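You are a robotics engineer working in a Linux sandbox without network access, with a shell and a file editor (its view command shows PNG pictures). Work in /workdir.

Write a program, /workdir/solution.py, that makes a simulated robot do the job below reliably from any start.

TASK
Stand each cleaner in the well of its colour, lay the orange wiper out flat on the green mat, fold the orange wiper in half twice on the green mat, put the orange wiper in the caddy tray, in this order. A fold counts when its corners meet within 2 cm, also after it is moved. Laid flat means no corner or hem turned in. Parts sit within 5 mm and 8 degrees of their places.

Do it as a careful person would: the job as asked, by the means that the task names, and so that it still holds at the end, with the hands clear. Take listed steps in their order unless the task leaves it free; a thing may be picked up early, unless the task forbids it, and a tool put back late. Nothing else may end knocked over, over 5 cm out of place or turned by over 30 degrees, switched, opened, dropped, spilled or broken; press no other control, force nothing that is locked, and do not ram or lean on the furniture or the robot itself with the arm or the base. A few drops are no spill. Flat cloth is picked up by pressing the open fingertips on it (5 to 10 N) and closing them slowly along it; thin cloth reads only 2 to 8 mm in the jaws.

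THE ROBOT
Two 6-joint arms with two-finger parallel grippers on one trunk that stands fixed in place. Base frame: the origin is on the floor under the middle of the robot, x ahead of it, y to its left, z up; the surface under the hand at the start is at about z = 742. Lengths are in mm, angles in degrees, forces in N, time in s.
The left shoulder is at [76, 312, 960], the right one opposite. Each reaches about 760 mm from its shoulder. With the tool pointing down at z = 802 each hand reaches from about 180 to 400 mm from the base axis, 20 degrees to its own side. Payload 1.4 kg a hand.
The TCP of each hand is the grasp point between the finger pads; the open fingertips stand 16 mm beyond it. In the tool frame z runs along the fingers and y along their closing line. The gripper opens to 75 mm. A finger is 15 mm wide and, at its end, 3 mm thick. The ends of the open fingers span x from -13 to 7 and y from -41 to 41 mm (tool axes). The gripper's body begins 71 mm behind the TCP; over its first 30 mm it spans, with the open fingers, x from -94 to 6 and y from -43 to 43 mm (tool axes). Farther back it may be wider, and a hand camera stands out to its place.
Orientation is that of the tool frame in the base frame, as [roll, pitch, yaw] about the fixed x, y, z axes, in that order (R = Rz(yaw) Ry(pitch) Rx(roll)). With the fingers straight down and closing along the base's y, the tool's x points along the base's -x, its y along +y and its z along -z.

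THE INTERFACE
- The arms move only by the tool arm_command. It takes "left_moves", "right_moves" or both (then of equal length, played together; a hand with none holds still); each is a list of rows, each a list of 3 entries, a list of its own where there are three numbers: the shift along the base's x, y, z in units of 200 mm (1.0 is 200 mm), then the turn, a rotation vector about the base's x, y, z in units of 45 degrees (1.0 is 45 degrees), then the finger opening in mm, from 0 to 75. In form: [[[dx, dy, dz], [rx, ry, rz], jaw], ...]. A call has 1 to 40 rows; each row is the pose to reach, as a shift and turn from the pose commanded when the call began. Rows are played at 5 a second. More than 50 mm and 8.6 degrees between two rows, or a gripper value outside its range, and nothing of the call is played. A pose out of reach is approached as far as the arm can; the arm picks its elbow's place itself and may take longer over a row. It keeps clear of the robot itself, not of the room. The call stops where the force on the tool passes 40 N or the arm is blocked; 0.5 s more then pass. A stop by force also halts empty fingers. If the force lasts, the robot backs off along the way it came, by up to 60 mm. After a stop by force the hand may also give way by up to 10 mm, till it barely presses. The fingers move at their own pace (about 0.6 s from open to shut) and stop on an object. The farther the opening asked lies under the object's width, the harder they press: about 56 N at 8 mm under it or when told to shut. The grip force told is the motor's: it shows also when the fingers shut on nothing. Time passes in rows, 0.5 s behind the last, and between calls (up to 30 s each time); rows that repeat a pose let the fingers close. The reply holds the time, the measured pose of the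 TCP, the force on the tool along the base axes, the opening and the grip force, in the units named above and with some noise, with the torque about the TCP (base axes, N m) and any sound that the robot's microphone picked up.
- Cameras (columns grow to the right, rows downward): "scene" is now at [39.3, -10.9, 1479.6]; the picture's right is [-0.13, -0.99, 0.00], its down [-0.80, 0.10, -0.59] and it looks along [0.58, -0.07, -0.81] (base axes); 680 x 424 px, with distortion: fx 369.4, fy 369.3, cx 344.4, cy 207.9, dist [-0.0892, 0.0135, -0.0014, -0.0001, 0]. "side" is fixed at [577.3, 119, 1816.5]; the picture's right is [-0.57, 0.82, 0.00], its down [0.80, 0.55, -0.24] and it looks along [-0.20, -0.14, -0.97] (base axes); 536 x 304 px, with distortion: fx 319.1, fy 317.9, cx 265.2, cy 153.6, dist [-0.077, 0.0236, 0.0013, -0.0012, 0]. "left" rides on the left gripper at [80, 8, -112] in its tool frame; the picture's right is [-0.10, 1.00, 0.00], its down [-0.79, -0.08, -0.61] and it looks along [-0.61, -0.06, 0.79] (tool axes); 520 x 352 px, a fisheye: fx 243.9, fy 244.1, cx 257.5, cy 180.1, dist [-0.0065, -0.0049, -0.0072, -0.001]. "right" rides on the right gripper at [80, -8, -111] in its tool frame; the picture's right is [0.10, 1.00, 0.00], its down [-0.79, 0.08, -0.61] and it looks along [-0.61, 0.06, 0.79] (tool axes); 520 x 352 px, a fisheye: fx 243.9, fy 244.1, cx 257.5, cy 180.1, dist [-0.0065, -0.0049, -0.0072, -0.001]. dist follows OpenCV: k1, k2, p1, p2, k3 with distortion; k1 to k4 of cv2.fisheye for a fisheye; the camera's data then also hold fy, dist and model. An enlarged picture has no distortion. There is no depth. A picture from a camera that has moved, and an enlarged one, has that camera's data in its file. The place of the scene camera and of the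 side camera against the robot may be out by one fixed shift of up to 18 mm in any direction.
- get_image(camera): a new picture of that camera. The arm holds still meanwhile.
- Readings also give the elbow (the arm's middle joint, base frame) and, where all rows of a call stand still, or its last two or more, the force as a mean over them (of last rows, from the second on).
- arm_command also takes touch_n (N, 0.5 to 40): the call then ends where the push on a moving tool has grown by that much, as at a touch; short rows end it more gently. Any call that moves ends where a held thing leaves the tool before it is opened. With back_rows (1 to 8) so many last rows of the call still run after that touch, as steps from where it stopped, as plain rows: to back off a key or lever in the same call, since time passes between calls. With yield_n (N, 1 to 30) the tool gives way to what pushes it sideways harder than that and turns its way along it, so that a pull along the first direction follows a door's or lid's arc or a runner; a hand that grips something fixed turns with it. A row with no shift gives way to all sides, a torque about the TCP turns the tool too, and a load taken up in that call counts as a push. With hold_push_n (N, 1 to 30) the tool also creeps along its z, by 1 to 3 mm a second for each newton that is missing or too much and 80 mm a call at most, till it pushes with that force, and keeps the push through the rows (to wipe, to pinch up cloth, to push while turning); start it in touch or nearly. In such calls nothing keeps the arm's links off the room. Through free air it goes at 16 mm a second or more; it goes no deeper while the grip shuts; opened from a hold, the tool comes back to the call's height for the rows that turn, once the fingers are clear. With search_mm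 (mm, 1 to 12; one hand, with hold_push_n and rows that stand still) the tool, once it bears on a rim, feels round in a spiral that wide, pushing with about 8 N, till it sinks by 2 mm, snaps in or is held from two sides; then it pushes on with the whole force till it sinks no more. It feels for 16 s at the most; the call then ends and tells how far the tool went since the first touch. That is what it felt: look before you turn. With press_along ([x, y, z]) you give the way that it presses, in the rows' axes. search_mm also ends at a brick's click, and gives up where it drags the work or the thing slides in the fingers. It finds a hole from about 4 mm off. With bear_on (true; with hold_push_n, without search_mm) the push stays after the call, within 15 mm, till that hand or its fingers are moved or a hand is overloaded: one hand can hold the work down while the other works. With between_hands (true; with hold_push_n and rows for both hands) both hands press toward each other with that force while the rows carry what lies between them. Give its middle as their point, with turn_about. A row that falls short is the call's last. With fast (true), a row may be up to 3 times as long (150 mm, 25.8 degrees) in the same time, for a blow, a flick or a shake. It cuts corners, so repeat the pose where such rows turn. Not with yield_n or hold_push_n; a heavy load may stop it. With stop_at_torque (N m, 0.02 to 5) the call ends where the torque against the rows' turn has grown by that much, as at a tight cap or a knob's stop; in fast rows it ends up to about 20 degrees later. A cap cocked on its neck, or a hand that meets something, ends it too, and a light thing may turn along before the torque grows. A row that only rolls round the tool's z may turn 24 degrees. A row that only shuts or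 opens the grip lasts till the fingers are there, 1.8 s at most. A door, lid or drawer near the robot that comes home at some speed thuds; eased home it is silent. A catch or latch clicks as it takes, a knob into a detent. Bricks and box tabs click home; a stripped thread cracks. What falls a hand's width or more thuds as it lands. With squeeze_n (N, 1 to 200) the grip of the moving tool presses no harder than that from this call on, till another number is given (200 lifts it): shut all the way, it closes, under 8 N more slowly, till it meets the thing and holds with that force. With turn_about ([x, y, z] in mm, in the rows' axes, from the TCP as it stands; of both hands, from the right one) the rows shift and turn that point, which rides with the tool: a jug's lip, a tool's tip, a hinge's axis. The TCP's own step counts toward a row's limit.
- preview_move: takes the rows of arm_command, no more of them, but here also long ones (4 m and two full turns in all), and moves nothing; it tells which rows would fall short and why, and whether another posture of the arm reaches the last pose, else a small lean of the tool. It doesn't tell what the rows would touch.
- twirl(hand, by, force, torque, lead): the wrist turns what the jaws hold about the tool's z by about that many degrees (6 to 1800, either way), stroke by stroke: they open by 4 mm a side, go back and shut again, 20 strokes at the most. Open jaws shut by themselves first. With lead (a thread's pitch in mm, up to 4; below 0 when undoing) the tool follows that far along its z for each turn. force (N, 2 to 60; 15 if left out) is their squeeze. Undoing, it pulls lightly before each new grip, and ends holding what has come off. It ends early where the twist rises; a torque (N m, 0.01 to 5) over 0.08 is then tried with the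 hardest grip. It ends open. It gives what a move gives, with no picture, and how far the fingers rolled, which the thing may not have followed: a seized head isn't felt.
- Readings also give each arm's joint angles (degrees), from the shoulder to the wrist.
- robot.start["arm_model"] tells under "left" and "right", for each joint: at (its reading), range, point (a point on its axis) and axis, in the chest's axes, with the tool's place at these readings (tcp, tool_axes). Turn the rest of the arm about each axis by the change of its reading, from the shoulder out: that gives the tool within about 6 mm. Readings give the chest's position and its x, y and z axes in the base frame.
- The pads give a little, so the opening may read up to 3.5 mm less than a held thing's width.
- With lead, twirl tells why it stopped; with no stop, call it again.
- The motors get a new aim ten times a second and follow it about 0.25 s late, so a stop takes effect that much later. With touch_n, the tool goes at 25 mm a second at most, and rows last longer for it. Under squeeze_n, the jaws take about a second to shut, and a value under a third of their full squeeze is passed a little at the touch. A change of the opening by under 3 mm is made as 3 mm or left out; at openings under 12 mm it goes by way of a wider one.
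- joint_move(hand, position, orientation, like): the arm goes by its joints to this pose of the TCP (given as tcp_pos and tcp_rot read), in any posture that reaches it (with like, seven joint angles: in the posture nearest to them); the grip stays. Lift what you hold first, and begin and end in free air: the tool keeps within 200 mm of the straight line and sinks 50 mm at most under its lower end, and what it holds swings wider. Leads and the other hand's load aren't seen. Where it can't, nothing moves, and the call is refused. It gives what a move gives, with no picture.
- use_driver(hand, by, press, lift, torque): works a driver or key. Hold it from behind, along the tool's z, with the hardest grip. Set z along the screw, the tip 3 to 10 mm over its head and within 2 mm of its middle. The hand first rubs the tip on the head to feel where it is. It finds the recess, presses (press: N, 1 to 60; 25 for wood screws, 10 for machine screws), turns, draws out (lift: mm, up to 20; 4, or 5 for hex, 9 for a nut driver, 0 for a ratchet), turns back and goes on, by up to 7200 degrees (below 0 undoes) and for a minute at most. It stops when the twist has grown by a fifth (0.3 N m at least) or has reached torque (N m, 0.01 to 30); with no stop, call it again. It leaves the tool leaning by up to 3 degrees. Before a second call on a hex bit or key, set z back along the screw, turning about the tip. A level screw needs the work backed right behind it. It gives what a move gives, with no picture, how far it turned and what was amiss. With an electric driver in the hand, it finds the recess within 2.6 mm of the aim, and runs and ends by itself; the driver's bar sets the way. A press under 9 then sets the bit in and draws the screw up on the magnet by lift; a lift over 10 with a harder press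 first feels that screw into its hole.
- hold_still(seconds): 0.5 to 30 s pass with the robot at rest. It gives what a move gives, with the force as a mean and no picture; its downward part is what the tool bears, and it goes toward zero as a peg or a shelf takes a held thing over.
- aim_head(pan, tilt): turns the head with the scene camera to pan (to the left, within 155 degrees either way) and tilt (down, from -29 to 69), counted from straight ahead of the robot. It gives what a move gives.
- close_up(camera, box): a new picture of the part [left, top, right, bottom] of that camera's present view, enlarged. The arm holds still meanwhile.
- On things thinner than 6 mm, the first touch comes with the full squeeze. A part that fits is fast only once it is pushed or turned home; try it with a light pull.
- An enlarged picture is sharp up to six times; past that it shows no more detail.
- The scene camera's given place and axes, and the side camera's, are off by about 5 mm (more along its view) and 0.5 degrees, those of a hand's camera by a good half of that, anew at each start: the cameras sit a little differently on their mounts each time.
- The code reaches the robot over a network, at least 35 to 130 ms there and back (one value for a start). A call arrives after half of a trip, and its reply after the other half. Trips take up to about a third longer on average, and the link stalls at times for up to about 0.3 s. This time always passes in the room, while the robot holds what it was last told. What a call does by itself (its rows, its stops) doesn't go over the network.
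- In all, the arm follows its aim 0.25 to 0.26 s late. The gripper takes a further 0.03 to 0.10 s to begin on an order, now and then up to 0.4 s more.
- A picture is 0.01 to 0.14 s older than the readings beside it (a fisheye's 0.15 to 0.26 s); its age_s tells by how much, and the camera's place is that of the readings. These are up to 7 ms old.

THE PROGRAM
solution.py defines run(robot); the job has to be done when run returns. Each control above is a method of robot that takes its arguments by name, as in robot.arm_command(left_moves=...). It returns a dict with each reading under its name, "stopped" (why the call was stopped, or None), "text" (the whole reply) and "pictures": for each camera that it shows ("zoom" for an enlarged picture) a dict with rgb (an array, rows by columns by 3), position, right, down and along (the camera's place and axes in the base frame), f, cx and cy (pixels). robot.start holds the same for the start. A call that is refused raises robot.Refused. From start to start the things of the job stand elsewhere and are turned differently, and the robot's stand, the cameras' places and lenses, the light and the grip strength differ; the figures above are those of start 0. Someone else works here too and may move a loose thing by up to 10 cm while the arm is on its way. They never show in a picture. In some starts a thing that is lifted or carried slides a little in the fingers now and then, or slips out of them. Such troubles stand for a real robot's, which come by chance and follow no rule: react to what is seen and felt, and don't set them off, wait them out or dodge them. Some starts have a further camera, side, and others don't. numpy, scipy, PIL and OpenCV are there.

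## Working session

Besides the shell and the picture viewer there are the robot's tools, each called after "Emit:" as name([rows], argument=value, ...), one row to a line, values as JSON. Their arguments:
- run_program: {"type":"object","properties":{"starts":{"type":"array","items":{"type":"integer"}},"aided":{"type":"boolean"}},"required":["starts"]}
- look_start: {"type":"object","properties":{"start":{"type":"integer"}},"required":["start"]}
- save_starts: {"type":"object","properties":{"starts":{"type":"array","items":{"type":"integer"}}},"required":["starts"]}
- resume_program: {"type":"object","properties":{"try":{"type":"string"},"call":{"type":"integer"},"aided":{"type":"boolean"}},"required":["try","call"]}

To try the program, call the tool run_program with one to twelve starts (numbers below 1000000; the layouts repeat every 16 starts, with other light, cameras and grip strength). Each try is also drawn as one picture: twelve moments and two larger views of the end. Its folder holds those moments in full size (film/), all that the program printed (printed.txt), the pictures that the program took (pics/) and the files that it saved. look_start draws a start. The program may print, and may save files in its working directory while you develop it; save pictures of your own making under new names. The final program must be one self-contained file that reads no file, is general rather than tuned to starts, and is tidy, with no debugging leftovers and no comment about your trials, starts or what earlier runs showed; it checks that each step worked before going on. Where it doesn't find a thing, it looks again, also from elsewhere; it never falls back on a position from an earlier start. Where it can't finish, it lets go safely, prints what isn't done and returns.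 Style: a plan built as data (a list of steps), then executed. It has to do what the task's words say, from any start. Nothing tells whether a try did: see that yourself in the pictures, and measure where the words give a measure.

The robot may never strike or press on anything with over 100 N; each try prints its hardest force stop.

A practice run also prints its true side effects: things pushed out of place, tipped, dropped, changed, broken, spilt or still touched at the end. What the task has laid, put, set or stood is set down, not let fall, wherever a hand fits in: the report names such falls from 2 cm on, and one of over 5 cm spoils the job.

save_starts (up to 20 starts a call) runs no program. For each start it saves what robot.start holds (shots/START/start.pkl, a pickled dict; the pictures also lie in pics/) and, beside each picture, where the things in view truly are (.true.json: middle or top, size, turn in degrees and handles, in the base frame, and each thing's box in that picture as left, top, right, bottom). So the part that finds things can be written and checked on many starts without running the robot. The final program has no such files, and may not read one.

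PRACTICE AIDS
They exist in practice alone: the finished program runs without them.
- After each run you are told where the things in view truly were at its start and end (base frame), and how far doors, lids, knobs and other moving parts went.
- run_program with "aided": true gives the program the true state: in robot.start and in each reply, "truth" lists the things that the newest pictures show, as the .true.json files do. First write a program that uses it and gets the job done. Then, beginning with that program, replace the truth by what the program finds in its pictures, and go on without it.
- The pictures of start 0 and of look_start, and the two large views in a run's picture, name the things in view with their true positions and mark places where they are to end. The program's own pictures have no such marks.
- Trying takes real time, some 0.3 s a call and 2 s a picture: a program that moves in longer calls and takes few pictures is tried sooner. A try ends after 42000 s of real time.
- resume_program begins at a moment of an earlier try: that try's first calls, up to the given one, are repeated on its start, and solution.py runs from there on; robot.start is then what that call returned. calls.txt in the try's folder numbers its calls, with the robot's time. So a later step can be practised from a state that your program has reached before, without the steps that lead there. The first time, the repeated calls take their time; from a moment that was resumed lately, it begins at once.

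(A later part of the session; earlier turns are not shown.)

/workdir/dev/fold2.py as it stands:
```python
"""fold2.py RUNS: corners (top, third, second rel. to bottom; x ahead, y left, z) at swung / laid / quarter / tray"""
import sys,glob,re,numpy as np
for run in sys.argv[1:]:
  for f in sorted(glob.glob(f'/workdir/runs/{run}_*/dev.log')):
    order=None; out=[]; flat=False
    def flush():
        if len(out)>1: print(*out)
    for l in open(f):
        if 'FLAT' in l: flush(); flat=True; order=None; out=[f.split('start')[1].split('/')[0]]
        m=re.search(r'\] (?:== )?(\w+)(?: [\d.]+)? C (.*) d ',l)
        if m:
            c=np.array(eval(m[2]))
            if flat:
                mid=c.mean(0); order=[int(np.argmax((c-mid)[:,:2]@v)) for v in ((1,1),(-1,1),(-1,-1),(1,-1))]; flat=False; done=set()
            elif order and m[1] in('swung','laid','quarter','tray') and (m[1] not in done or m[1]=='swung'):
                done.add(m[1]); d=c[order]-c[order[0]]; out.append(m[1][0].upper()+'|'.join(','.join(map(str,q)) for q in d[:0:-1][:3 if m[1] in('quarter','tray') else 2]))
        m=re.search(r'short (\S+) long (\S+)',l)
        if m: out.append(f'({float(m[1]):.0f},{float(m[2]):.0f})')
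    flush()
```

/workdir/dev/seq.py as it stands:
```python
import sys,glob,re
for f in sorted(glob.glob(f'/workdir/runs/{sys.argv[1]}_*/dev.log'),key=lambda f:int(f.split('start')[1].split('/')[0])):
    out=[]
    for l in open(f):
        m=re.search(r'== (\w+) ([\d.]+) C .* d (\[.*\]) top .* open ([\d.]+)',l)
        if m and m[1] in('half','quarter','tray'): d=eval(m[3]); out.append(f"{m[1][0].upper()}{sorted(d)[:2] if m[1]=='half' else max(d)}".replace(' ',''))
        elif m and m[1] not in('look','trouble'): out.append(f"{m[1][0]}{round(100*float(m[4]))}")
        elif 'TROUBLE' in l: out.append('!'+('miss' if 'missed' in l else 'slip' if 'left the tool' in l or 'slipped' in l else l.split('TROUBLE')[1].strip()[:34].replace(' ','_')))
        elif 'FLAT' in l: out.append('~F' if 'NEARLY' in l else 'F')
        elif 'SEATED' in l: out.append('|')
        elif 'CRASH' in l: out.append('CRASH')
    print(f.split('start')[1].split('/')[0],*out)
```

Emit:
run_program(starts=[160,161,162,163,164,165,166,167,168,169,170,171], aided=true)

```text
start 160: the program ran to its end; ended at 801 s after 372 calls; force stops 1, the hardest at 44 N; side effects: none; picture: runs/098_start160/film.png
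truly, at the start (base frame, mm): contact cleaner can middle [615.0, 213.0, 802.0], turned 18.0 degrees; alcohol bottle middle [652.0, 84.0, 790.0], turned 108.0 degrees; swab tube middle [548.0, 140.0, 785.0], turned -62.0 degrees; grease pen middle [538.0, 192.0, 795.0], turned -80.0 degrees; orange wiper middle [439.0, -210.0, 762.0], its own corners [[526.0, -153.0, 743.0], [497.0, -240.0, 743.0], [386.0, -220.0, 743.0], [422.0, -129.0, 752.0]], 26% lying open; green mat top [410.0, -145.0, 742.0], turned 90.0 degrees; caddy tray top [344.0, 180.0, 744.0], turned 90.0 degrees; blue lead middle [344.0, 483.0, 743.0]; black lead middle [344.0, 381.0, 743.0]; brown lead middle [344.0, 585.0, 743.0]; blue plug middle [472.0, 459.0, 746.0], turned -90.0 degrees; blue plug middle [472.0, 507.0, 746.0], turned -90.0 degrees; black plug middle [472.0, 405.0, 746.0], turned -90.0 degrees; brown plug middle [472.0, 561.0, 746.0], turned -90.0 degrees; black plug middle [472.0, 357.0, 746.0], turned -90.0 degrees; brown plug middle [472.0, 609.0, 746.0], turned -90.0 degrees
truly, at the end (base frame, mm): contact cleaner can middle [615.0, 213.0, 802.0], turned 18.0 degrees; alcohol bottle middle [652.0, 84.0, 790.0], turned 108.0 degrees; swab tube middle [548.0, 140.0, 785.0], turned -62.0 degrees; grease pen middle [538.0, 192.0, 795.0], turned -80.0 degrees; orange wiper middle [338.0, 202.0, 749.0], its own corners [[400.0, 127.0, 745.0], [406.0, 130.0, 750.0], [404.0, 124.0, 753.0], [411.0, 141.0, 745.0]], 25% lying open; green mat top [410.0, -145.0, 742.0], turned 90.0 degrees; caddy tray top [344.0, 180.0, 744.0], turned 90.0 degrees; blue lead middle [344.0, 483.0, 743.0]; brown lead middle [344.0, 585.0, 743.0]; black lead middle [344.0, 381.0, 743.0]; blue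 plug middle [472.0, 507.0, 746.0], turned -90.0 degrees; blue plug middle [472.0, 459.0, 746.0], turned -90.0 degrees; blue work t-shirt middle [424.0, -666.0, 786.0], its own corners (two of the hem, then the upper outer ends) [[522.0, -709.0, 742.0], [490.0, -690.0, 741.0], [520.0, -626.0, 770.0], [520.0, -641.0, 744.0]], the middle of its top edge [365.0, -645.0, 819.0], 12% lying open; brown plug middle [472.0, 561.0, 746.0], turned -90.0 degrees; black plug middle [472.0, 405.0, 746.0], turned -90.0 degrees; brown plug middle [472.0, 609.0, 746.0], turned -90.0 degrees
Trouble: the fingers have missed the wiper.
Trouble: a hand has met something: stopped in row 3 (right hand): the force on the tool passed its limit at 44 N (the readings are from after the stop); the commanded pose is now the measured one.

start 161: the program ran to its end; ended at 430 s after 218 calls; force stops 0; side effects: none; picture: runs/098_start161/film.png
truly, at the start (base frame, mm): contact cleaner can middle [619.0, -45.0, 802.0], turned 47.0 degrees; alcohol bottle middle [634.0, 82.0, 790.0], turned 151.0 degrees; swab tube middle [627.0, -135.0, 785.0], turned 178.0 degrees; grease pen middle [486.0, 128.0, 795.0], turned -60.0 degrees; orange wiper middle [339.0, -208.0, 759.0], its own corners [[448.0, -200.0, 746.0], [380.0, -253.0, 743.0], [254.0, -195.0, 745.0], [343.0, -118.0, 757.0]], 27% lying open; green mat top [360.0, -245.0, 742.0], turned 90.0 degrees; caddy tray top [294.0, 80.0, 744.0], turned 90.0 degrees; blue lead middle [294.0, 383.0, 743.0]; brown lead middle [294.0, 485.0, 743.0]; blue plug middle [422.0, 407.0, 746.0], turned -90.0 degrees; brown plug middle [422.0, 461.0, 746.0], turned -90.0 degrees; blue plug middle [422.0, 359.0, 746.0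], turned -90.0 degrees; black lead middle [294.0, 281.0, 743.0]; brown plug middle [422.0, 509.0, 746.0], turned -90.0 degrees; black plug middle [422.0, 305.0, 746.0], turned -90.0 degrees; black plug middle [422.0, 257.0, 746.0], turned -90.0 degrees
truly, at the end (base frame, mm): contact cleaner can middle [619.0, -45.0, 802.0], turned 47.0 degrees; alcohol bottle middle [634.0, 82.0, 790.0], turned 151.0 degrees; swab tube middle [627.0, -135.0, 785.0], turned 178.0 degrees; grease pen middle [486.0, 128.0, 795.0], turned -60.0 degrees; orange wiper middle [283.0, 81.0, 748.0], its own corners [[346.0, 0.0, 745.0], [333.0, 1.0, 756.0], [333.0, -6.0, 752.0], [342.0, 0.0, 746.0]], 26% lying open; green mat top [360.0, -245.0, 742.0], turned 90.0 degrees; caddy tray top [294.0, 80.0, 744.0], turned 90.0 degrees; brown lead middle [294.0, 485.0, 743.0]; blue lead middle [294.0, 383.0, 743.0]; brown plug middle [422.0, 509.0, 746.0], turned -90.0 degrees; brown plug middle [422.0, 461.0, 746.0], turned -90.0 degrees; blue plug middle [422.0, 407.0, 746.0], turned -90.0 degrees; blue plug middle [422.0, 359.0, 746.0], turned -90.0 degrees; black lead middle [294.0, 281.0, 743.0]; black plug middle [422.0, 305.0, 746.0], turned -90.0 degrees; black plug middle [422.0, 257.0, 746.0], turned -90.0 degrees

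start 162: the program ran to its end; ended at 761 s after 325 calls; force stops 0; side effects: none; picture: runs/098_start162/film.png
truly, at the start (base frame, mm): contact cleaner can middle [621.0, 71.0, 802.0], turned 49.0 degrees; alcohol bottle middle [662.0, -186.0, 790.0], turned -121.0 degrees; swab tube middle [610.0, -21.0, 785.0], turned -82.0 degrees; grease pen middle [540.0, 108.0, 795.0], turned -113.0 degrees; orange wiper middle [430.0, -224.0, 759.0], its own corners [[546.0, -219.0, 745.0], [480.0, -278.0, 743.0], [341.0, -205.0, 744.0], [394.0, -110.0, 752.0]], 30% lying open; green mat top [410.0, -245.0, 742.0], turned 90.0 degrees; caddy tray top [344.0, 80.0, 744.0], turned 90.0 degrees; blue lead middle [344.0, 383.0, 743.0]; brown lead middle [344.0, 485.0, 743.0]; black lead middle [344.0, 281.0, 743.0]; blue plug middle [472.0, 407.0, 746.0], turned -90.0 degrees; brown plug middle [472.0, 461.0, 746.0], turned -90.0 degrees; blue plug middle [472.0, 359.0, 746.0], turned -90.0 degrees; brown plug middle [472.0, 509.0, 746.0], turned -90.0 degrees; black plug middle [472.0, 305.0, 746.0], turned -90.0 degrees; black plug middle [472.0, 257.0, 746.0], turned -90.0 degrees
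truly, at the end (base frame, mm): contact cleaner can middle [621.0, 71.0, 802.0], turned 49.0 degrees; alcohol bottle middle [662.0, -186.0, 790.0], turned -121.0 degrees; swab tube middle [610.0, -21.0, 785.0], turned -82.0 degrees; grease pen middle [540.0, 108.0, 795.0], turned -113.0 degrees; orange wiper middle [380.0, -211.0, 744.0], its own corners [[527.0, -70.0, 756.0], [239.0, -61.0, 743.0], [231.0, -358.0, 749.0], [519.0, -355.0, 745.0]], 98% lying open; green mat top [410.0, -245.0, 742.0], turned 90.0 degrees; caddy tray top [344.0, 80.0, 744.0], turned 90.0 degrees; brown lead middle [344.0, 485.0, 743.0]; blue lead middle [344.0, 383.0, 743.0]; brown plug middle [472.0, 509.0, 746.0], turned -90.0 degrees; brown plug middle [472.0, 461.0, 746.0], turned -90.0 degrees; blue plug middle [472.0, 407.0, 746.0], turned -90.0 degrees; blue plug middle [472.0, 359.0, 746.0], turned -90.0 degrees; black lead middle [344.0, 281.0, 743.0]; black plug middle [472.0, 305.0, 746.0], turned -90.0 degrees; blue work t-shirt middle [424.0, -766.0, 786.0], its own corners (two of the hem, then the upper outer ends) [[522.0, -809.0, 742.0], [490.0, -790.0, 741.0], [520.0, -726.0, 770.0], [520.0, -741.0, 744.0]], the middle of its top edge [365.0, -745.0, 819.0], 12% lying open
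CRASH

start 163: the program ran to its end; ended at 472 s after 229 calls; force stops 0; side effects: none; picture: runs/098_start163/film.png
truly, at the start (base frame, mm): contact cleaner can middle [503.0, 42.0, 802.0], turned 78.0 degrees; alcohol bottle middle [603.0, 73.0, 790.0], turned 135.0 degrees; swab tube middle [517.0, 159.0, 785.0], turned -176.0 degrees; grease pen middle [502.0, 112.0, 795.0], turned -76.0 degrees; orange wiper middle [415.0, -214.0, 759.0], its own corners [[509.0, -150.0, 743.0], [477.0, -241.0, 743.0], [357.0, -245.0, 743.0], [383.0, -133.0, 766.0]], 29% lying open; green mat top [360.0, -195.0, 742.0], turned 90.0 degrees; caddy tray top [294.0, 130.0, 744.0], turned 90.0 degrees; blue lead middle [294.0, 433.0, 743.0]; brown lead middle [294.0, 535.0, 743.0]; black lead middle [294.0, 331.0, 743.0]; blue plug middle [422.0, 457.0, 746.0], turned -90.0 degrees; blue plug middle [422.0, 409.0, 746.0], turned -90.0 degrees; brown plug middle [422.0, 511.0, 746.0], turned -90.0 degrees; black plug middle [422.0, 355.0, 746.0], turned -90.0 degrees; brown plug middle [422.0, 559.0, 746.0], turned -90.0 degrees; black plug middle [422.0, 307.0, 746.0], turned -90.0 degrees
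truly, at the end (base frame, mm): contact cleaner can middle [503.0, 42.0, 802.0], turned 78.0 degrees; alcohol bottle middle [603.0, 73.0, 790.0], turned 135.0 degrees; swab tube middle [517.0, 159.0, 785.0], turned -176.0 degrees; grease pen middle [502.0, 112.0, 795.0], turned -76.0 degrees; orange wiper middle [280.0, 146.0, 750.0], its own corners [[335.0, 62.0, 745.0], [334.0, 62.0, 747.0], [327.0, 56.0, 751.0], [323.0, 67.0, 759.0]], 25% lying open; green mat top [360.0, -195.0, 742.0], turned 90.0 degrees; caddy tray top [294.0, 130.0, 744.0], turned 90.0 degrees; brown lead middle [294.0, 535.0, 743.0]; blue lead middle [294.0, 433.0, 743.0]; brown plug middle [422.0, 511.0, 746.0], turned -90.0 degrees; blue plug middle [422.0, 457.0, 746.0], turned -90.0 degrees; brown plug middle [422.0, 559.0, 746.0], turned -90.0 degrees; blue plug middle [422.0, 409.0, 746.0], turned -90.0 degrees; black lead middle [294.0, 331.0, 743.0]; black plug middle [422.0, 355.0, 746.0], turned -90.0 degrees; black plug middle [422.0, 307.0, 746.0], turned -90.0 degrees

start 164: the program ran to its end; ended at 755 s after 383 calls; force stops 0; side effects: none; picture: runs/098_start164/film.png
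truly, at the start (base frame, mm): contact cleaner can middle [597.0, 49.0, 802.0], turned 171.0 degrees; alcohol bottle middle [563.0, 124.0, 790.0], turned -55.0 degrees; swab tube middle [652.0, 206.0, 785.0], turned 133.0 degrees; grease pen middle [546.0, 229.0, 795.0], turned -71.0 degrees; orange wiper middle [374.0, -259.0, 764.0], its own corners [[440.0, -171.0, 743.0], [433.0, -275.0, 743.0], [349.0, -303.0, 743.0], [384.0, -199.0, 774.0]], 25% lying open; green mat top [360.0, -195.0, 742.0], turned 90.0 degrees; caddy tray top [294.0, 130.0, 744.0], turned 90.0 degrees; blue lead middle [294.0, 433.0, 743.0]; brown lead middle [294.0, 535.0, 743.0]; black lead middle [294.0, 331.0, 743.0]; blue plug middle [422.0, 457.0, 746.0], turned -90.0 degrees; blue plug middle [422.0, 409.0, 746.0], turned -90.0 degrees; brown plug middle [422.0, 511.0, 746.0], turned -90.0 degrees; black plug middle [422.0, 355.0, 746.0], turned -90.0 degrees; brown plug middle [422.0, 559.0, 746.0], turned -90.0 degrees; black plug middle [422.0, 307.0, 746.0], turned -90.0 degrees
truly, at the end (base frame, mm): contact cleaner can middle [597.0, 49.0, 802.0], turned 171.0 degrees; alcohol bottle middle [563.0, 124.0, 790.0], turned -55.0 degrees; swab tube middle [652.0, 206.0, 785.0], turned 133.0 degrees; grease pen middle [546.0, 229.0, 795.0], turned -71.0 degrees; orange wiper middle [282.0, 151.0, 749.0], its own corners [[339.0, 70.0, 751.0], [338.0, 73.0, 745.0], [339.0, 72.0, 747.0], [337.0, 69.0, 750.0]], 25% lying open; green mat top [360.0, -195.0, 742.0], turned 90.0 degrees; caddy tray top [294.0, 130.0, 744.0], turned 90.0 degrees; brown lead middle [294.0, 535.0, 743.0]; blue lead middle [294.0, 433.0, 743.0]; brown plug middle [422.0, 511.0, 746.0], turned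 -90.0 degrees; blue plug middle [422.0, 457.0, 746.0], turned -90.0 degrees; brown plug middle [422.0, 559.0, 746.0], turned -90.0 degrees; blue plug middle [422.0, 409.0, 746.0], turned -90.0 degrees; black lead middle [294.0, 331.0, 743.0]; black plug middle [422.0, 355.0, 746.0], turned -90.0 degrees; blue work t-shirt middle [374.0, -716.0, 786.0], its own corners (two of the hem, then the upper outer ends) [[472.0, -759.0, 742.0], [440.0, -740.0, 741.0], [470.0, -676.0, 770.0], [470.0, -691.0, 744.0]], the middle of its top edge [315.0, -695.0, 819.0], 12% lying open

start 165: the program ran to its end; ended at 432 s after 219 calls; force stops 0; side effects: none; picture: runs/098_start165/film.png
truly, at the start (base frame, mm): contact cleaner can middle [640.0, 17.0, 802.0], turned 154.0 degrees; alcohol bottle middle [683.0, 239.0, 790.0], turned -113.0 degrees; swab tube middle [545.0, 164.0, 785.0], turned 22.0 degrees; grease pen middle [657.0, 170.0, 795.0], turned -68.0 degrees; orange wiper middle [361.0, -152.0, 758.0], its own corners [[442.0, -71.0, 743.0], [426.0, -159.0, 743.0], [303.0, -197.0, 743.0], [318.0, -79.0, 757.0]], 27% lying open; green mat top [410.0, -145.0, 742.0], turned 90.0 degrees; caddy tray top [344.0, 180.0, 744.0], turned 90.0 degrees; blue lead middle [344.0, 483.0, 743.0]; black lead middle [344.0, 381.0, 743.0]; brown lead middle [344.0, 585.0, 743.0]; blue plug middle [472.0, 459.0, 746.0], turned -90.0 degrees; blue plug middle [472.0, 507.0, 746.0], turned -90.0 degrees; black plug middle [472.0, 405.0, 746.0], turned -90.0 degrees; brown plug middle [472.0, 561.0, 746.0], turned -90.0 degrees; black plug middle [472.0, 357.0, 746.0], turned -90.0 degrees; brown plug middle [472.0, 609.0, 746.0], turned -90.0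 degrees
truly, at the end (base frame, mm): contact cleaner can middle [640.0, 17.0, 802.0], turned 154.0 degrees; alcohol bottle middle [683.0, 239.0, 790.0], turned -113.0 degrees; swab tube middle [545.0, 164.0, 785.0], turned 22.0 degrees; grease pen middle [657.0, 170.0, 795.0], turned -68.0 degrees; orange wiper middle [337.0, 199.0, 749.0], its own corners [[399.0, 123.0, 745.0], [397.0, 124.0, 747.0], [394.0, 117.0, 750.0], [394.0, 121.0, 755.0]], 25% lying open; green mat top [410.0, -145.0, 742.0], turned 90.0 degrees; caddy tray top [344.0, 180.0, 744.0], turned 90.0 degrees; blue lead middle [344.0, 483.0, 743.0]; brown lead middle [344.0, 585.0, 743.0]; black lead middle [344.0, 381.0, 743.0]; blue plug middle [472.0, 507.0, 746.0], turned -90.0 degrees; blue plug middle [472.0, 459.0, 746.0], turned -90.0 degrees; blue work t-shirt middle [424.0, -666.0, 786.0], its own corners (two of the hem, then the upper outer ends) [[522.0, -709.0, 742.0], [490.0, -690.0, 741.0], [520.0, -626.0, 770.0], [520.0, -641.0, 744.0]], the middle of its top edge [365.0, -645.0, 819.0], 12% lying open; brown plug middle [472.0, 561.0, 746.0], turned -90.0 degrees; black plug middle [472.0, 405.0, 746.0], turned -90.0 degrees; brown plug middle [472.0, 609.0, 746.0], turned -90.0 degrees
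Trouble: the fingers have missed the wiper.

start 166: the program ran to its end; ended at 303 s after 164 calls; force stops 0; side effects: none; picture: runs/098_start166/film.png
truly, at the start (base frame, mm): contact cleaner can middle [587.0, 210.0, 802.0], turned 2.0 degrees; alcohol bottle middle [613.0, 108.0, 790.0], turned 24.0 degrees; swab tube middle [500.0, 161.0, 785.0], turned -124.0 degrees; grease pen middle [533.0, 257.0, 795.0], turned -84.0 degrees; orange wiper middle [363.0, -131.0, 758.0], its own corners [[467.0, -79.0, 747.0], [429.0, -154.0, 743.0], [305.0, -154.0, 743.0], [248.0, -85.0, 743.0]], 30% lying open; green mat top [360.0, -145.0, 742.0], turned 90.0 degrees; caddy tray top [294.0, 180.0, 744.0], turned 90.0 degrees; blue lead middle [294.0, 483.0, 743.0]; black lead middle [294.0, 381.0, 743.0]; brown lead middle [294.0, 585.0, 743.0]; blue plug middle [422.0, 459.0, 746.0], turned -90.0 degrees; blue plug middle [422.0, 507.0, 746.0], turned -90.0 degrees; black plug middle [422.0, 405.0, 746.0], turned -90.0 degrees; brown plug middle [422.0, 561.0, 746.0], turned -90.0 degrees; black plug middle [422.0, 357.0, 746.0], turned -90.0 degrees; brown plug middle [422.0, 609.0, 746.0], turned -90.0 degrees
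truly, at the end (base frame, mm): contact cleaner can middle [587.0, 210.0, 802.0], turned 2.0 degrees; alcohol bottle middle [613.0, 108.0, 790.0], turned 24.0 degrees; swab tube middle [500.0, 161.0, 785.0], turned -124.0 degrees; grease pen middle [533.0, 257.0, 795.0], turned -84.0 degrees; orange wiper middle [273.0, 203.0, 750.0], its own corners [[330.0, 122.0, 745.0], [328.0, 119.0, 746.0], [322.0, 119.0, 749.0], [306.0, 131.0, 769.0]], 23% lying open; green mat top [360.0, -145.0, 742.0], turned 90.0 degrees; caddy tray top [294.0, 180.0, 744.0], turned 90.0 degrees; blue lead middle [294.0, 483.0, 743.0]; brown lead middle [294.0, 585.0, 743.0]; black lead middle [294.0, 381.0, 743.0]; blue plug middle [422.0, 507.0, 746.0], turned -90.0 degrees; blue plug middle [422.0, 459.0, 746.0], turned -90.0 degrees; brown plug middle [422.0, 561.0, 746.0], turned -90.0 degrees; blue work t-shirt middle [374.0, -666.0, 786.0], its own corners (two of the hem, then the upper outer ends) [[472.0, -709.0, 742.0], [440.0, -690.0, 741.0], [470.0, -626.0, 770.0], [470.0, -641.0, 744.0]], the middle of its top edge [315.0, -645.0, 819.0], 12% lying open; black plug middle [422.0, 405.0, 746.0], turned -90.0 degrees; brown plug middle [422.0, 609.0, 746.0], turned -90.0 degrees

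start 167: the program ran to its end; ended at 441 s after 332 calls; force stops 0; side effects: wiper is still touched; picture: runs/098_start167/film.png
truly, at the start (base frame, mm): contact cleaner can middle [645.0, 68.0, 802.0], turned -102.0 degrees; alcohol bottle middle [666.0, 194.0, 790.0], turned 33.0 degrees; swab tube middle [633.0, 260.0, 785.0], turned -95.0 degrees; grease pen middle [547.0, 226.0, 795.0], turned -104.0 degrees; orange wiper middle [417.0, -175.0, 760.0], its own corners [[520.0, -158.0, 743.0], [464.0, -223.0, 743.0], [378.0, -210.0, 743.0], [403.0, -65.0, 752.0]], 25% lying open; green mat top [410.0, -145.0, 742.0], turned 90.0 degrees; caddy tray top [344.0, 180.0, 744.0], turned 90.0 degrees; cleaning caddy middle [375.0, 180.0, 759.0], turned -90.0 degrees; black lead middle [344.0, 381.0, 743.0]; black plug middle [472.0, 357.0, 746.0], turned -90.0 degrees; black plug middle [472.0, 405.0, 746.0], turned -90.0 degrees; blue lead middle [344.0, 483.0, 743.0]; blue plug middle [472.0, 459.0, 746.0], turned -90.0 degrees; blue plug middle [472.0, 507.0, 746.0], turned -90.0 degrees; brown plug middle [472.0, 561.0, 746.0], turned -90.0 degrees; brown lead middle [344.0, 585.0, 743.0]
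truly, at the end (base frame, mm): contact cleaner can middle [645.0, 68.0, 802.0], turned -102.0 degrees; alcohol bottle middle [666.0, 194.0, 790.0], turned 33.0 degrees; swab tube middle [633.0, 260.0, 785.0], turned -95.0 degrees; grease pen middle [547.0, 226.0, 795.0], turned -104.0 degrees; orange wiper middle [416.0, -105.0, 746.0], its own corners [[288.0, 37.0, 743.0], [505.0, 31.0, 758.0], [456.0, -243.0, 745.0], [312.0, -240.0, 743.0]], 77% lying open; green mat top [410.0, -145.0, 742.0], turned 90.0 degrees; caddy tray top [344.0, 180.0, 744.0], turned 90.0 degrees; cleaning caddy middle [375.0, 180.0, 759.0], turned -90.0 degrees; black plug middle [472.0, 357.0, 746.0], turned -90.0 degrees; black plug middle [472.0, 405.0, 746.0], turned -90.0 degrees; black lead middle [344.0, 381.0, 743.0]
d early: the right hand fell short.
Trouble: a move ended early: the right hand fell short.
Trouble: a move ended early: the right hand fell short.
Trouble: a move ended early: the right hand fell short.
Trouble: a move ended early: the right hand fell short.
Trouble: a move ended early: the right hand fell short.
Trouble: a move ended early: the right hand fell short.
Trouble: a move ended early: the right hand fell short.
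Trouble: a move ended early: the right hand fell short.
Trouble: a move ended early: the right hand fell short.
Trouble: a move ended early: the right hand fell short.
Trouble: a move ended early: the right hand fell short.
Trouble: a move ended early: the right hand fell short.
Trouble: a move ended early: the right hand fell short.
Trouble: a move ended early: the right hand fell short.
Trouble: a move ended early: the right hand fell short.
Trouble: a move ended early: the right hand fell short.
Trouble: a move ended early: the right hand fell short.
Trouble: a move ended early: the right hand fell short.
Trouble: a move ended early: the right hand fell short.
Trouble: a move ended early: the right hand fell short.
Trouble: a move ended early: the right hand fell short.
Trouble: a move ended early: the right hand fell short.
Trouble: a move ended early: the right hand fell short.
Trouble: a move ended early: the right hand fell short.
Trouble: a move ended early: the right hand fell short.
Trouble: a move ended early: the right hand fell short.
Trouble: a move ended early: the right hand fell short.
Trouble: a move ended early: the right hand fell short.
Trouble: a move ended early: the right hand fell short.
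Trouble: a move ended early: the right hand fell short.
Trouble: a move ended early: the right hand fell short.
Trouble: a move ended early: the right hand fell short.
Trouble: a move ended early: the right hand fell short.
Trouble: a move ended early: the right hand fell short.
Trouble: a move ended early: the right hand fell short.
Trouble: a move ended early: the right hand fell short.
Trouble: a move ended early: the right hand fell short.
Trouble: a move ended early: the right hand fell short.
Trouble: a move ended early: the right hand fell short.
Trouble: a move ended early: the right hand fell short.
Trouble: a move ended early: the right hand fell short.
Trouble: a move ended early: the right hand fell short.
Trouble: a move ended early: the right hand fell short.
Trouble: a move ended early: the right hand fell short.

start 168: the program ran to its end; ended at 711 s after 448 calls; force stops 0; side effects: none; picture: runs/098_start168/film.png
truly, at the start (base frame, mm): contact cleaner can middle [688.0, 130.0, 802.0], turned 134.0 degrees; alcohol bottle middle [607.0, 211.0, 790.0], turned -26.0 degrees; swab tube middle [502.0, 162.0, 785.0], turned -116.0 degrees; grease pen middle [617.0, 310.0, 795.0], turned -88.0 degrees; orange wiper middle [334.0, -63.0, 764.0], its own corners [[382.0, 26.0, 750.0], [389.0, -71.0, 743.0], [308.0, -124.0, 743.0], [319.0, 15.0, 789.0]], 21% lying open; green mat top [360.0, -95.0, 742.0], turned 90.0 degrees; caddy tray top [294.0, 230.0, 744.0], turned 90.0 degrees; cleaning caddy middle [325.0, 230.0, 759.0], turned -90.0 degrees; black plug middle [422.0, 407.0, 746.0], turned -90.0 degrees; black lead middle [294.0, 431.0, 743.0]; black plug middle [422.0, 455.0, 746.0], turned -90.0 degrees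; blue plug middle [422.0, 509.0, 746.0], turned -90.0 degrees; blue lead middle [294.0, 533.0, 743.0]; blue plug middle [422.0, 557.0, 746.0], turned -90.0 degrees
truly, at the end (base frame, mm): contact cleaner can middle [688.0, 130.0, 802.0], turned 134.0 degrees; alcohol bottle middle [607.0, 211.0, 790.0], turned -26.0 degrees; swab tube middle [502.0, 162.0, 785.0], turned -116.0 degrees; grease pen middle [617.0, 310.0, 795.0], turned -88.0 degrees; orange wiper middle [290.0, 259.0, 749.0], its own corners [[363.0, 190.0, 745.0], [345.0, 197.0, 768.0], [354.0, 184.0, 754.0], [359.0, 189.0, 754.0]], 24% lying open; green mat top [360.0, -95.0, 742.0], turned 90.0 degrees; caddy tray top [294.0, 230.0, 744.0], turned 90.0 degrees; blue lead middle [294.0, 533.0, 743.0]; black lead middle [294.0, 431.0, 743.0]; blue work t-shirt middle [374.0, -616.0, 786.0], its own corners (two of the hem, then the upper outer ends) [[472.0, -659.0, 742.0], [440.0, -640.0, 741.0], [470.0, -576.0, 770.0], [470.0, -591.0, 744.0]], the middle of its top edge [315.0, -595.0, 819.0], 12% lying open; blue plug middle [422.0, 509.0, 746.0], turned -90.0 degrees; black plug middle [422.0, 455.0, 746.0], turned -90.0 degrees; blue plug middle [422.0, 557.0, 746.0], turned -90.0 degrees; black plug middle [422.0, 407.0, 746.0], turned -90.0 degrees; brown lead middle [294.0, 635.0, 743.0]; brown plug middle [422.0, 611.0, 746.0], turned -90.0 degrees
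Trouble: the wiper lies where the hands have no room.
Trouble: the wiper lies where the hands have no room.
Trouble: the wiper lies where the hands have no room.
Trouble: the wiper lies where the hands have no room.
Trouble: the wiper lies where the hands have no room.
Trouble: the wiper lies where the hands have no room.
Trouble: the wiper lies where the hands have no room.
Trouble: the wiper lies where the hands have no room.
Trouble: the wiper lies where the hands have no room.
Trouble: the wiper lies where the hands have no room.
Trouble: the wiper lies where the hands have no room.
Trouble: the wiper lies where the hands have no room.
Trouble: the wiper lies where the hands have no room.
Trouble: the wiper lies where the hands have no room.
Trouble: the wiper lies where the hands have no room.
Trouble: the wiper lies where the hands have no room.
Trouble: the wiper lies where the hands have no room.
Trouble: the wiper lies where the hands have no room.
Trouble: the wiper lies where the hands have no room.
Trouble: the wiper lies where the hands have no room.
Trouble: the wiper lies where the hands have no room.
Trouble: the wiper lies where the hands have no room.
Trouble: the wiper lies where the hands have no room.

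start 169: the program ran to its end; ended at 374 s after 207 calls; force stops 0; side effects: none; picture: runs/098_start169/film.png
truly, at the start (base frame, mm): contact cleaner can middle [624.0, 85.0, 802.0], turned 12.0 degrees; alcohol bottle middle [555.0, 56.0, 790.0], turned 8.0 degrees; swab tube middle [574.0, 169.0, 785.0], turned -34.0 degrees; grease pen middle [667.0, 160.0, 795.0], turned -120.0 degrees; orange wiper middle [423.0, -177.0, 762.0], its own corners [[484.0, -103.0, 751.0], [480.0, -197.0, 743.0], [365.0, -209.0, 743.0], [421.0, -99.0, 752.0]], 22% lying open; green mat top [410.0, -195.0, 742.0], turned 90.0 degrees; caddy tray top [344.0, 130.0, 744.0], turned 90.0 degrees; cleaning caddy middle [375.0, 130.0, 759.0], turned -90.0 degrees; black lead middle [344.0, 331.0, 743.0]; black plug middle [472.0, 307.0, 746.0], turned -90.0 degrees; black plug middle [472.0, 355.0, 746.0], turned -90.0 degrees; blue lead middle [344.0, 433.0, 743.0]; blue plug middle [472.0, 409.0, 746.0], turned -90.0 degrees; blue plug middle [472.0, 457.0, 746.0], turned -90.0 degrees; brown lead middle [344.0, 535.0, 743.0]
truly, at the end (base frame, mm): contact cleaner can middle [624.0, 85.0, 802.0], turned 12.0 degrees; alcohol bottle middle [555.0, 56.0, 790.0], turned 8.0 degrees; swab tube middle [574.0, 169.0, 785.0], turned -34.0 degrees; grease pen middle [667.0, 160.0, 795.0], turned -120.0 degrees; orange wiper middle [349.0, 144.0, 748.0], its own corners [[428.0, 85.0, 746.0], [427.0, 85.0, 745.0], [425.0, 83.0, 757.0], [427.0, 82.0, 750.0]], 25% lying open; green mat top [410.0, -195.0, 742.0], turned 90.0 degrees; caddy tray top [344.0, 130.0, 744.0], turned 90.0 degrees; brown lead middle [344.0, 535.0, 743.0]; blue lead middle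 [344.0, 433.0, 743.0]; black lead middle [344.0, 331.0, 743.0]; brown plug middle [472.0, 511.0, 746.0], turned -90.0 degrees; blue plug middle [472.0, 457.0, 746.0], turned -90.0 degrees; brown plug middle [472.0, 559.0, 746.0], turned -90.0 degrees; blue plug middle [472.0, 409.0, 746.0], turned -90.0 degrees; black plug middle [472.0, 355.0, 746.0], turned -90.0 degrees; blue work t-shirt middle [424.0, -716.0, 786.0], its own corners (two of the hem, then the upper outer ends) [[522.0, -759.0, 742.0], [490.0, -740.0, 741.0], [520.0, -676.0, 770.0], [520.0, -691.0, 744.0]], the middle of its top edge [365.0, -695.0, 819.0], 12% lying open

start 170: the program ran to its end; ended at 278 s after 156 calls; force stops 0; side effects: none; picture: runs/098_start170/film.png
truly, at the start (base frame, mm): contact cleaner can middle [686.0, -32.0, 802.0], turned 31.0 degrees; alcohol bottle middle [716.0, 134.0, 790.0], turned -144.0 degrees; swab tube middle [542.0, 122.0, 785.0], turned -55.0 degrees; grease pen middle [527.0, 227.0, 795.0], turned -98.0 degrees; orange wiper middle [358.0, -252.0, 759.0], its own corners [[478.0, -240.0, 743.0], [410.0, -305.0, 743.0], [278.0, -251.0, 743.0], [297.0, -155.0, 743.0]], 29% lying open; green mat top [360.0, -195.0, 742.0], turned 90.0 degrees; caddy tray top [294.0, 130.0, 744.0], turned 90.0 degrees; blue lead middle [294.0, 433.0, 743.0]; brown lead middle [294.0, 535.0, 743.0]; black lead middle [294.0, 331.0, 743.0]; blue plug middle [422.0, 457.0, 746.0], turned -90.0 degrees; blue plug middle [422.0, 409.0, 746.0], turned -90.0 degrees; brown plug middle [422.0, 511.0, 746.0], turned -90.0 degrees; black plug middle [422.0, 355.0, 746.0], turned -90.0 degrees; brown plug middle [422.0, 559.0, 746.0],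 turned -90.0 degrees; black plug middle [422.0, 307.0, 746.0], turned -90.0 degrees
truly, at the end (base frame, mm): contact cleaner can middle [686.0, -32.0, 802.0], turned 31.0 degrees; alcohol bottle middle [716.0, 134.0, 790.0], turned -144.0 degrees; swab tube middle [542.0, 122.0, 785.0], turned -55.0 degrees; grease pen middle [527.0, 227.0, 795.0], turned -98.0 degrees; orange wiper middle [278.0, 154.0, 749.0], its own corners [[331.0, 71.0, 750.0], [338.0, 75.0, 747.0], [339.0, 76.0, 745.0], [328.0, 74.0, 752.0]], 25% lying open; green mat top [360.0, -195.0, 742.0], turned 90.0 degrees; caddy tray top [294.0, 130.0, 744.0], turned 90.0 degrees; brown lead middle [294.0, 535.0, 743.0]; blue lead middle [294.0, 433.0, 743.0]; brown plug middle [422.0, 511.0, 746.0], turned -90.0 degrees; blue plug middle [422.0, 457.0, 746.0], turned -90.0 degrees; brown plug middle [422.0, 559.0, 746.0], turned -90.0 degrees; blue plug middle [422.0, 409.0, 746.0], turned -90.0 degrees; black lead middle [294.0, 331.0, 743.0]; black plug middle [422.0, 355.0, 746.0], turned -90.0 degrees; blue work t-shirt middle [374.0, -716.0, 786.0], its own corners (two of the hem, then the upper outer ends) [[473.0, -759.0, 742.0], [440.0, -740.0, 741.0], [471.0, -676.0, 770.0], [470.0, -691.0, 744.0]], the middle of its top edge [315.0, -695.0, 819.0], 12% lying open

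start 171: the program ran to its end; ended at 701 s after 479 calls; force stops 0; side effects: none; picture: runs/098_start171/film.png
truly, at the start (base frame, mm): contact cleaner can middle [611.0, 264.0, 802.0], turned -97.0 degrees; alcohol bottle middle [505.0, 226.0, 790.0], turned -3.0 degrees; swab tube middle [613.0, 140.0, 785.0], turned 56.0 degrees; grease pen middle [596.0, 348.0, 795.0], turned -112.0 degrees; orange wiper middle [417.0, -51.0, 760.0], its own corners [[508.0, -3.0, 756.0], [471.0, -86.0, 743.0], [354.0, -55.0, 743.0], [382.0, 34.0, 744.0]], 23% lying open; green mat top [360.0, -45.0, 742.0], turned 90.0 degrees; caddy tray top [294.0, 280.0, 744.0], turned 90.0 degrees; cleaning caddy middle [325.0, 280.0, 759.0], turned -90.0 degrees; black lead middle [294.0, 481.0, 743.0]; black plug middle [422.0, 457.0, 746.0], turned -90.0 degrees; black plug middle [422.0, 505.0, 746.0], turned -90.0 degrees; blue plug middle [422.0, 559.0, 746.0], turned -90.0 degrees; blue lead middle [294.0, 583.0, 743.0]; blue plug middle [422.0, 607.0, 746.0], turned -90.0 degrees
truly, at the end (base frame, mm): contact cleaner can middle [611.0, 264.0, 802.0], turned -97.0 degrees; alcohol bottle middle [505.0, 226.0, 790.0], turned -3.0 degrees; swab tube middle [613.0, 140.0, 785.0], turned 56.0 degrees; grease pen middle [596.0, 348.0, 795.0], turned -112.0 degrees; orange wiper middle [286.0, 309.0, 749.0], its own corners [[353.0, 237.0, 745.0], [351.0, 237.0, 747.0], [347.0, 230.0, 756.0], [343.0, 231.0, 757.0]], 25% lying open; green mat top [360.0, -45.0, 742.0], turned 90.0 degrees; caddy tray top [294.0, 280.0, 744.0], turned 90.0 degrees; blue work t-shirt middle [374.0, -566.0, 786.0], its own corners (two of the hem, then the upper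 outer ends) [[472.0, -609.0, 742.0], [440.0, -590.0, 741.0], [471.0, -526.0, 770.0], [470.0, -541.0, 744.0]], the middle of its top edge [315.0, -545.0, 819.0], 12% lying open; black lead middle [294.0, 481.0, 743.0]; blue lead middle [294.0, 583.0, 743.0]; black plug middle [422.0, 505.0, 746.0], turned -90.0 degrees; black plug middle [422.0, 457.0, 746.0], turned -90.0 degrees; blue plug middle [422.0, 559.0, 746.0], turned -90.0 degrees; blue plug middle [422.0, 607.0, 746.0], turned -90.0 degrees; brown lead middle [294.0, 685.0, 743.0]; brown plug middle [422.0, 661.0, 746.0], turned -90.0 degrees
Trouble: the wiper lies where the hands have no room.
Trouble: the wiper lies where the hands have no room.
Trouble: the wiper lies where the hands have no room.
Trouble: the wiper lies where the hands have no room.
Trouble: the wiper lies where the hands have no room.
Trouble: the wiper lies where the hands have no room.
Trouble: the wiper lies where the hands have no room.
Trouble: the wiper lies where the hands have no room.
Trouble: the wiper lies where the hands have no room.
Trouble: the wiper lies where the hands have no room.
Trouble: the wiper lies where the hands have no room.
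Trouble: the wiper lies where the hands have no room.
Trouble: the wiper lies where the hands have no room.
Trouble: the wiper lies where the hands have no room.
Trouble: the wiper lies where the hands have no room.
Trouble: the wiper lies where the hands have no room.
Trouble: the wiper lies where the hands have no room.
Trouble: the wiper lies where the hands have no room.
Trouble: the wiper lies where the hands have no room.
Trouble: the wiper lies where the hands have no room.
Trouble: the wiper lies where the hands have no room.
Trouble: the wiper lies where the hands have no room.
```

```bash
cd /workdir/dev; python seq.py 098 | sed -E 's/( ![a-z_:]+)\1+/\1*/g'; python fold1.py 098 | cut -c1-230; python fold2.py 098 | cut -c1-250; grep -h REGRIP ../runs/098_*/dev.log | awk '{printf "%s ", $4}'
```

```text
160 d41 !miss d37 l49 l48 l49 l78 l95 s96 l94 s93 !a_hand_has_met_something:_stopped_ l97 F H[12,12] s30 Q19 T20
161 d39 l63 l63 l81 l98 s98 F H[2,3] s29 Q12 T17
162 d41 l43 l47 l51 l58 l64 l61 l63 l89 s90 l98 s97 l98 CRASH
163 d36 l35 l45 l57 l87 l98 F H[5,9] s29 Q15 T19
164 d29 l56 l99 s99 F H[7,19] s29 Q18 T18 T18 d23 d19 d42 l52 l82 l97 s97 l99 s98 F H[3,4] s28 Q10 T6
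165 d29 !miss d35 l42 l85 l98 s97 F H[6,8] s28 Q12 T11
166 d43 l69 l98 s98 F H[4,4] s28 Q26 T35
167 d41 l44 l62 l98 F H[10,49] !a_move_ended_early:_the_left_hand_ !a_move_ended_early:_the_right_hand*
168 d34 d34 l56 l80 l98 s98 l90 l96 s96 l91 l99 s99 F H[4,15] s29 Q25 T30 T30 !the_wiper_lies_where_the_hands_hav*
169 d29 d44 l81 l98 l99 s99 F H[2,3] s29 Q13 T12
170 d41 l91 l100 F H[5,11] s29 Q9 T13
171 d38 l88 s88 s88 l96 l94 l99 s98 l98 s100 s99 l99 s99 F H[1,21] s29 Q13 T16 T16 !the_wiper_lies_where_the_hands_hav*
098/160 rdx+2 ldx+3 l[-110, 134] r[-126, 136] (8, 9, 4) (1, 10, 7) 0.506 [153.8 295.  142.9 305.1] [ 5.9  2.6  3.9 12.6]
098/161 ldx+3 rdx+5 l[-126, 135] r[-132, 135] (1, -1, 2) (-1, -2, 3) 0.498 [150.6 296.5 143.8 297.1] [ 3.7 11.1  1.2  5.1]
098/163 ldx-3 rdx-0 l[-131, 136] r[-130, 133] (-7, -6, 0) (-1, -5, 1) 0.499 [148.5 289.5 147.3 301.1] [5.  5.4 1.2 7.8]
098/164 ldx-4 rdx+2 l[-136, 129] r[-127, 130] (-12, -7, 13) (-2, -5, 5) 0.504 [153.2 297.1 145.1 302.7] [ 7.   9.1  0.6 12.6]
098/164 ldx-2 rdx+1 l[-132, 135] r[-129, 132] (-4, 1, 0) (-2, 2, 1) 0.502 [147.  297.4 150.2 295.5] [3.3 1.  2.6 6.5]
098/165 rdx-0 ldx-1 l[-123, 132] r[-132, 131] (0, -6, 2) (1, -5, 7) 0.512 [154.4 303.1 140.  292. ] [2.9 4.8 0.7 6.4]
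098/166 rdx+3 ldx-0 l[-133, 138] r[-130, 136] (-3, 2, 3) (2, 2, 4) 0.510 [152.6 296.2 148.9 297.7] [4.4 1.8 0.9 4. ]
098/167 rdx+8 ldx+1 l[-132, 138] r[-142, 118] rdx+7 r[-134, 119] (4, 9, 2) (-49, -8, 0) 0.527 [174.2 296.8 134.7 294.3] [4.  3.2 0.8 9.1]
098/168 rdx+5 ldx+1 l[-137, 137] r[-128, 134] (1, -6, 14) (1, 0, 4) 0.496 [152.3 289.1 145.9 298.6] [ 6.5 11.4  1.1  5.8]
098/169 rdx+0 ldx+0 l[-124, 134] r[-130, 133] (-2, 0, 1) (0, -1, 3) 0.509 [151.9 295.1 149.  299.9] [ 5.4 11.9  0.8  6. ]
098/170 ldx+2 rdx+3 l[-134, 142] r[-131, 132] (-5, -3, 0) (2, 0, 11) 0.508 [151.4 293.9 149.9 300.1] [7.9 8.4 1.  5.7]
098/171 ldx-1 rdx-1 l[-130, 136] r[-132, 132] (1, -13, 17) (0, -1, 1) 0.507 [152.6 292.2 145.  298.3] [4.9 2.7 1.7 8.3]
160 S-32,-40,4|-31,-51,0 (28,-50) L-5,10,6|-4,0,2 Q-5,11,6|-4,1,2|12,12,0 T-7,-17,8|-5,-11,5|-11,-14,0
161 S-32,-44,4|-34,-37,0 (31,-37) L4,5,10|3,11,5 Q4,5,10|3,11,5|1,1,1 T-13,1,11|-13,-6,7|-4,0,1
163 S-40,-47,10|-43,-36,0 (36,-36) L0,-2,15|-2,10,6 Q0,-2,15|-2,10,6|-3,-2,1 T-12,5,14|-8,-6,6|-1,0,2
164 S-44,-53,12|-46,-39,2 (37,-41) L-4,0,18|-5,12,9 Q-4,0,18|-5,12,9|-5,3,5 T-6,2,17|-5,-7,10|-3,-2,8
164 S-29,-31,1|-30,-36,1 (24,-32) L-2,10,4|-4,5,4 Q-2,9,4|-4,5,5|-4,1,1 T1,-3,6|-1,-4,5|1,-1,2
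165 S-28,-41,7|-26,-30,0 (22,-30) L-6,0,10|-4,8,3 Q-6,-1,10|-4,8,3|2,-3,2 T-5,-2,10|-5,-6,5|-2,1,2
166 S-19,-36,25|-28,-29,0 (24,-30) L7,2,25|-2,11,3 Q7,2,25|-2,11,3|-1,4,2 T-24,9,24|-8,-3,4|-2,-3,1
168 S-22,-45,19|-29,-32,0 (26,-31) L10,-2,23|2,11,4 Q10,-2,23|2,11,4|1,-1,5 T-18,7,23|-9,-6,9|-4,-1,9
169 S-27,-36,4|-28,-38,0 (22,-36) L-1,3,13|-2,0,7 Q0,4,13|-2,0,7|-2,1,1 T-2,-2,12|0,-3,5|1,0,1
170 S-30,-35,3|-30,-29,2 (25,-29) L-8,0,5|-6,6,3 Q-6,1,5|-5,7,4|-4,-1,1 T-11,-2,7|-8,-5,5|-1,-1,2
171 S-30,-39,4|-29,-34,4 (22,-34) L-1,8,7|-1,12,6 Q-1,8,7|-1,12,6|0,-1,2 T-10,-6,12|-6,-7,11|-2,0,2
2.0 8.4 8.4 2.4 2.0 0.0 1.8 2.9 2.0 0.0 1.7 2.3 7.1 3.5 8.7 2.3 1.8 0.0 8.7 7.4 1.6 5.9 3.6 3.6 0.0 1.7 2.3 0.7 0.0 2.0 0.0 1.6 2.6 1.5 1.5 3.2 2.3 4.1 2.0 0.0 0.0 2.3 2.0 0.0 2.0 0.0 2.3 2.2 1.6 1.9 0.0 1.7 1.9 0.0 2.4 1.9 1.6 1.6 
```

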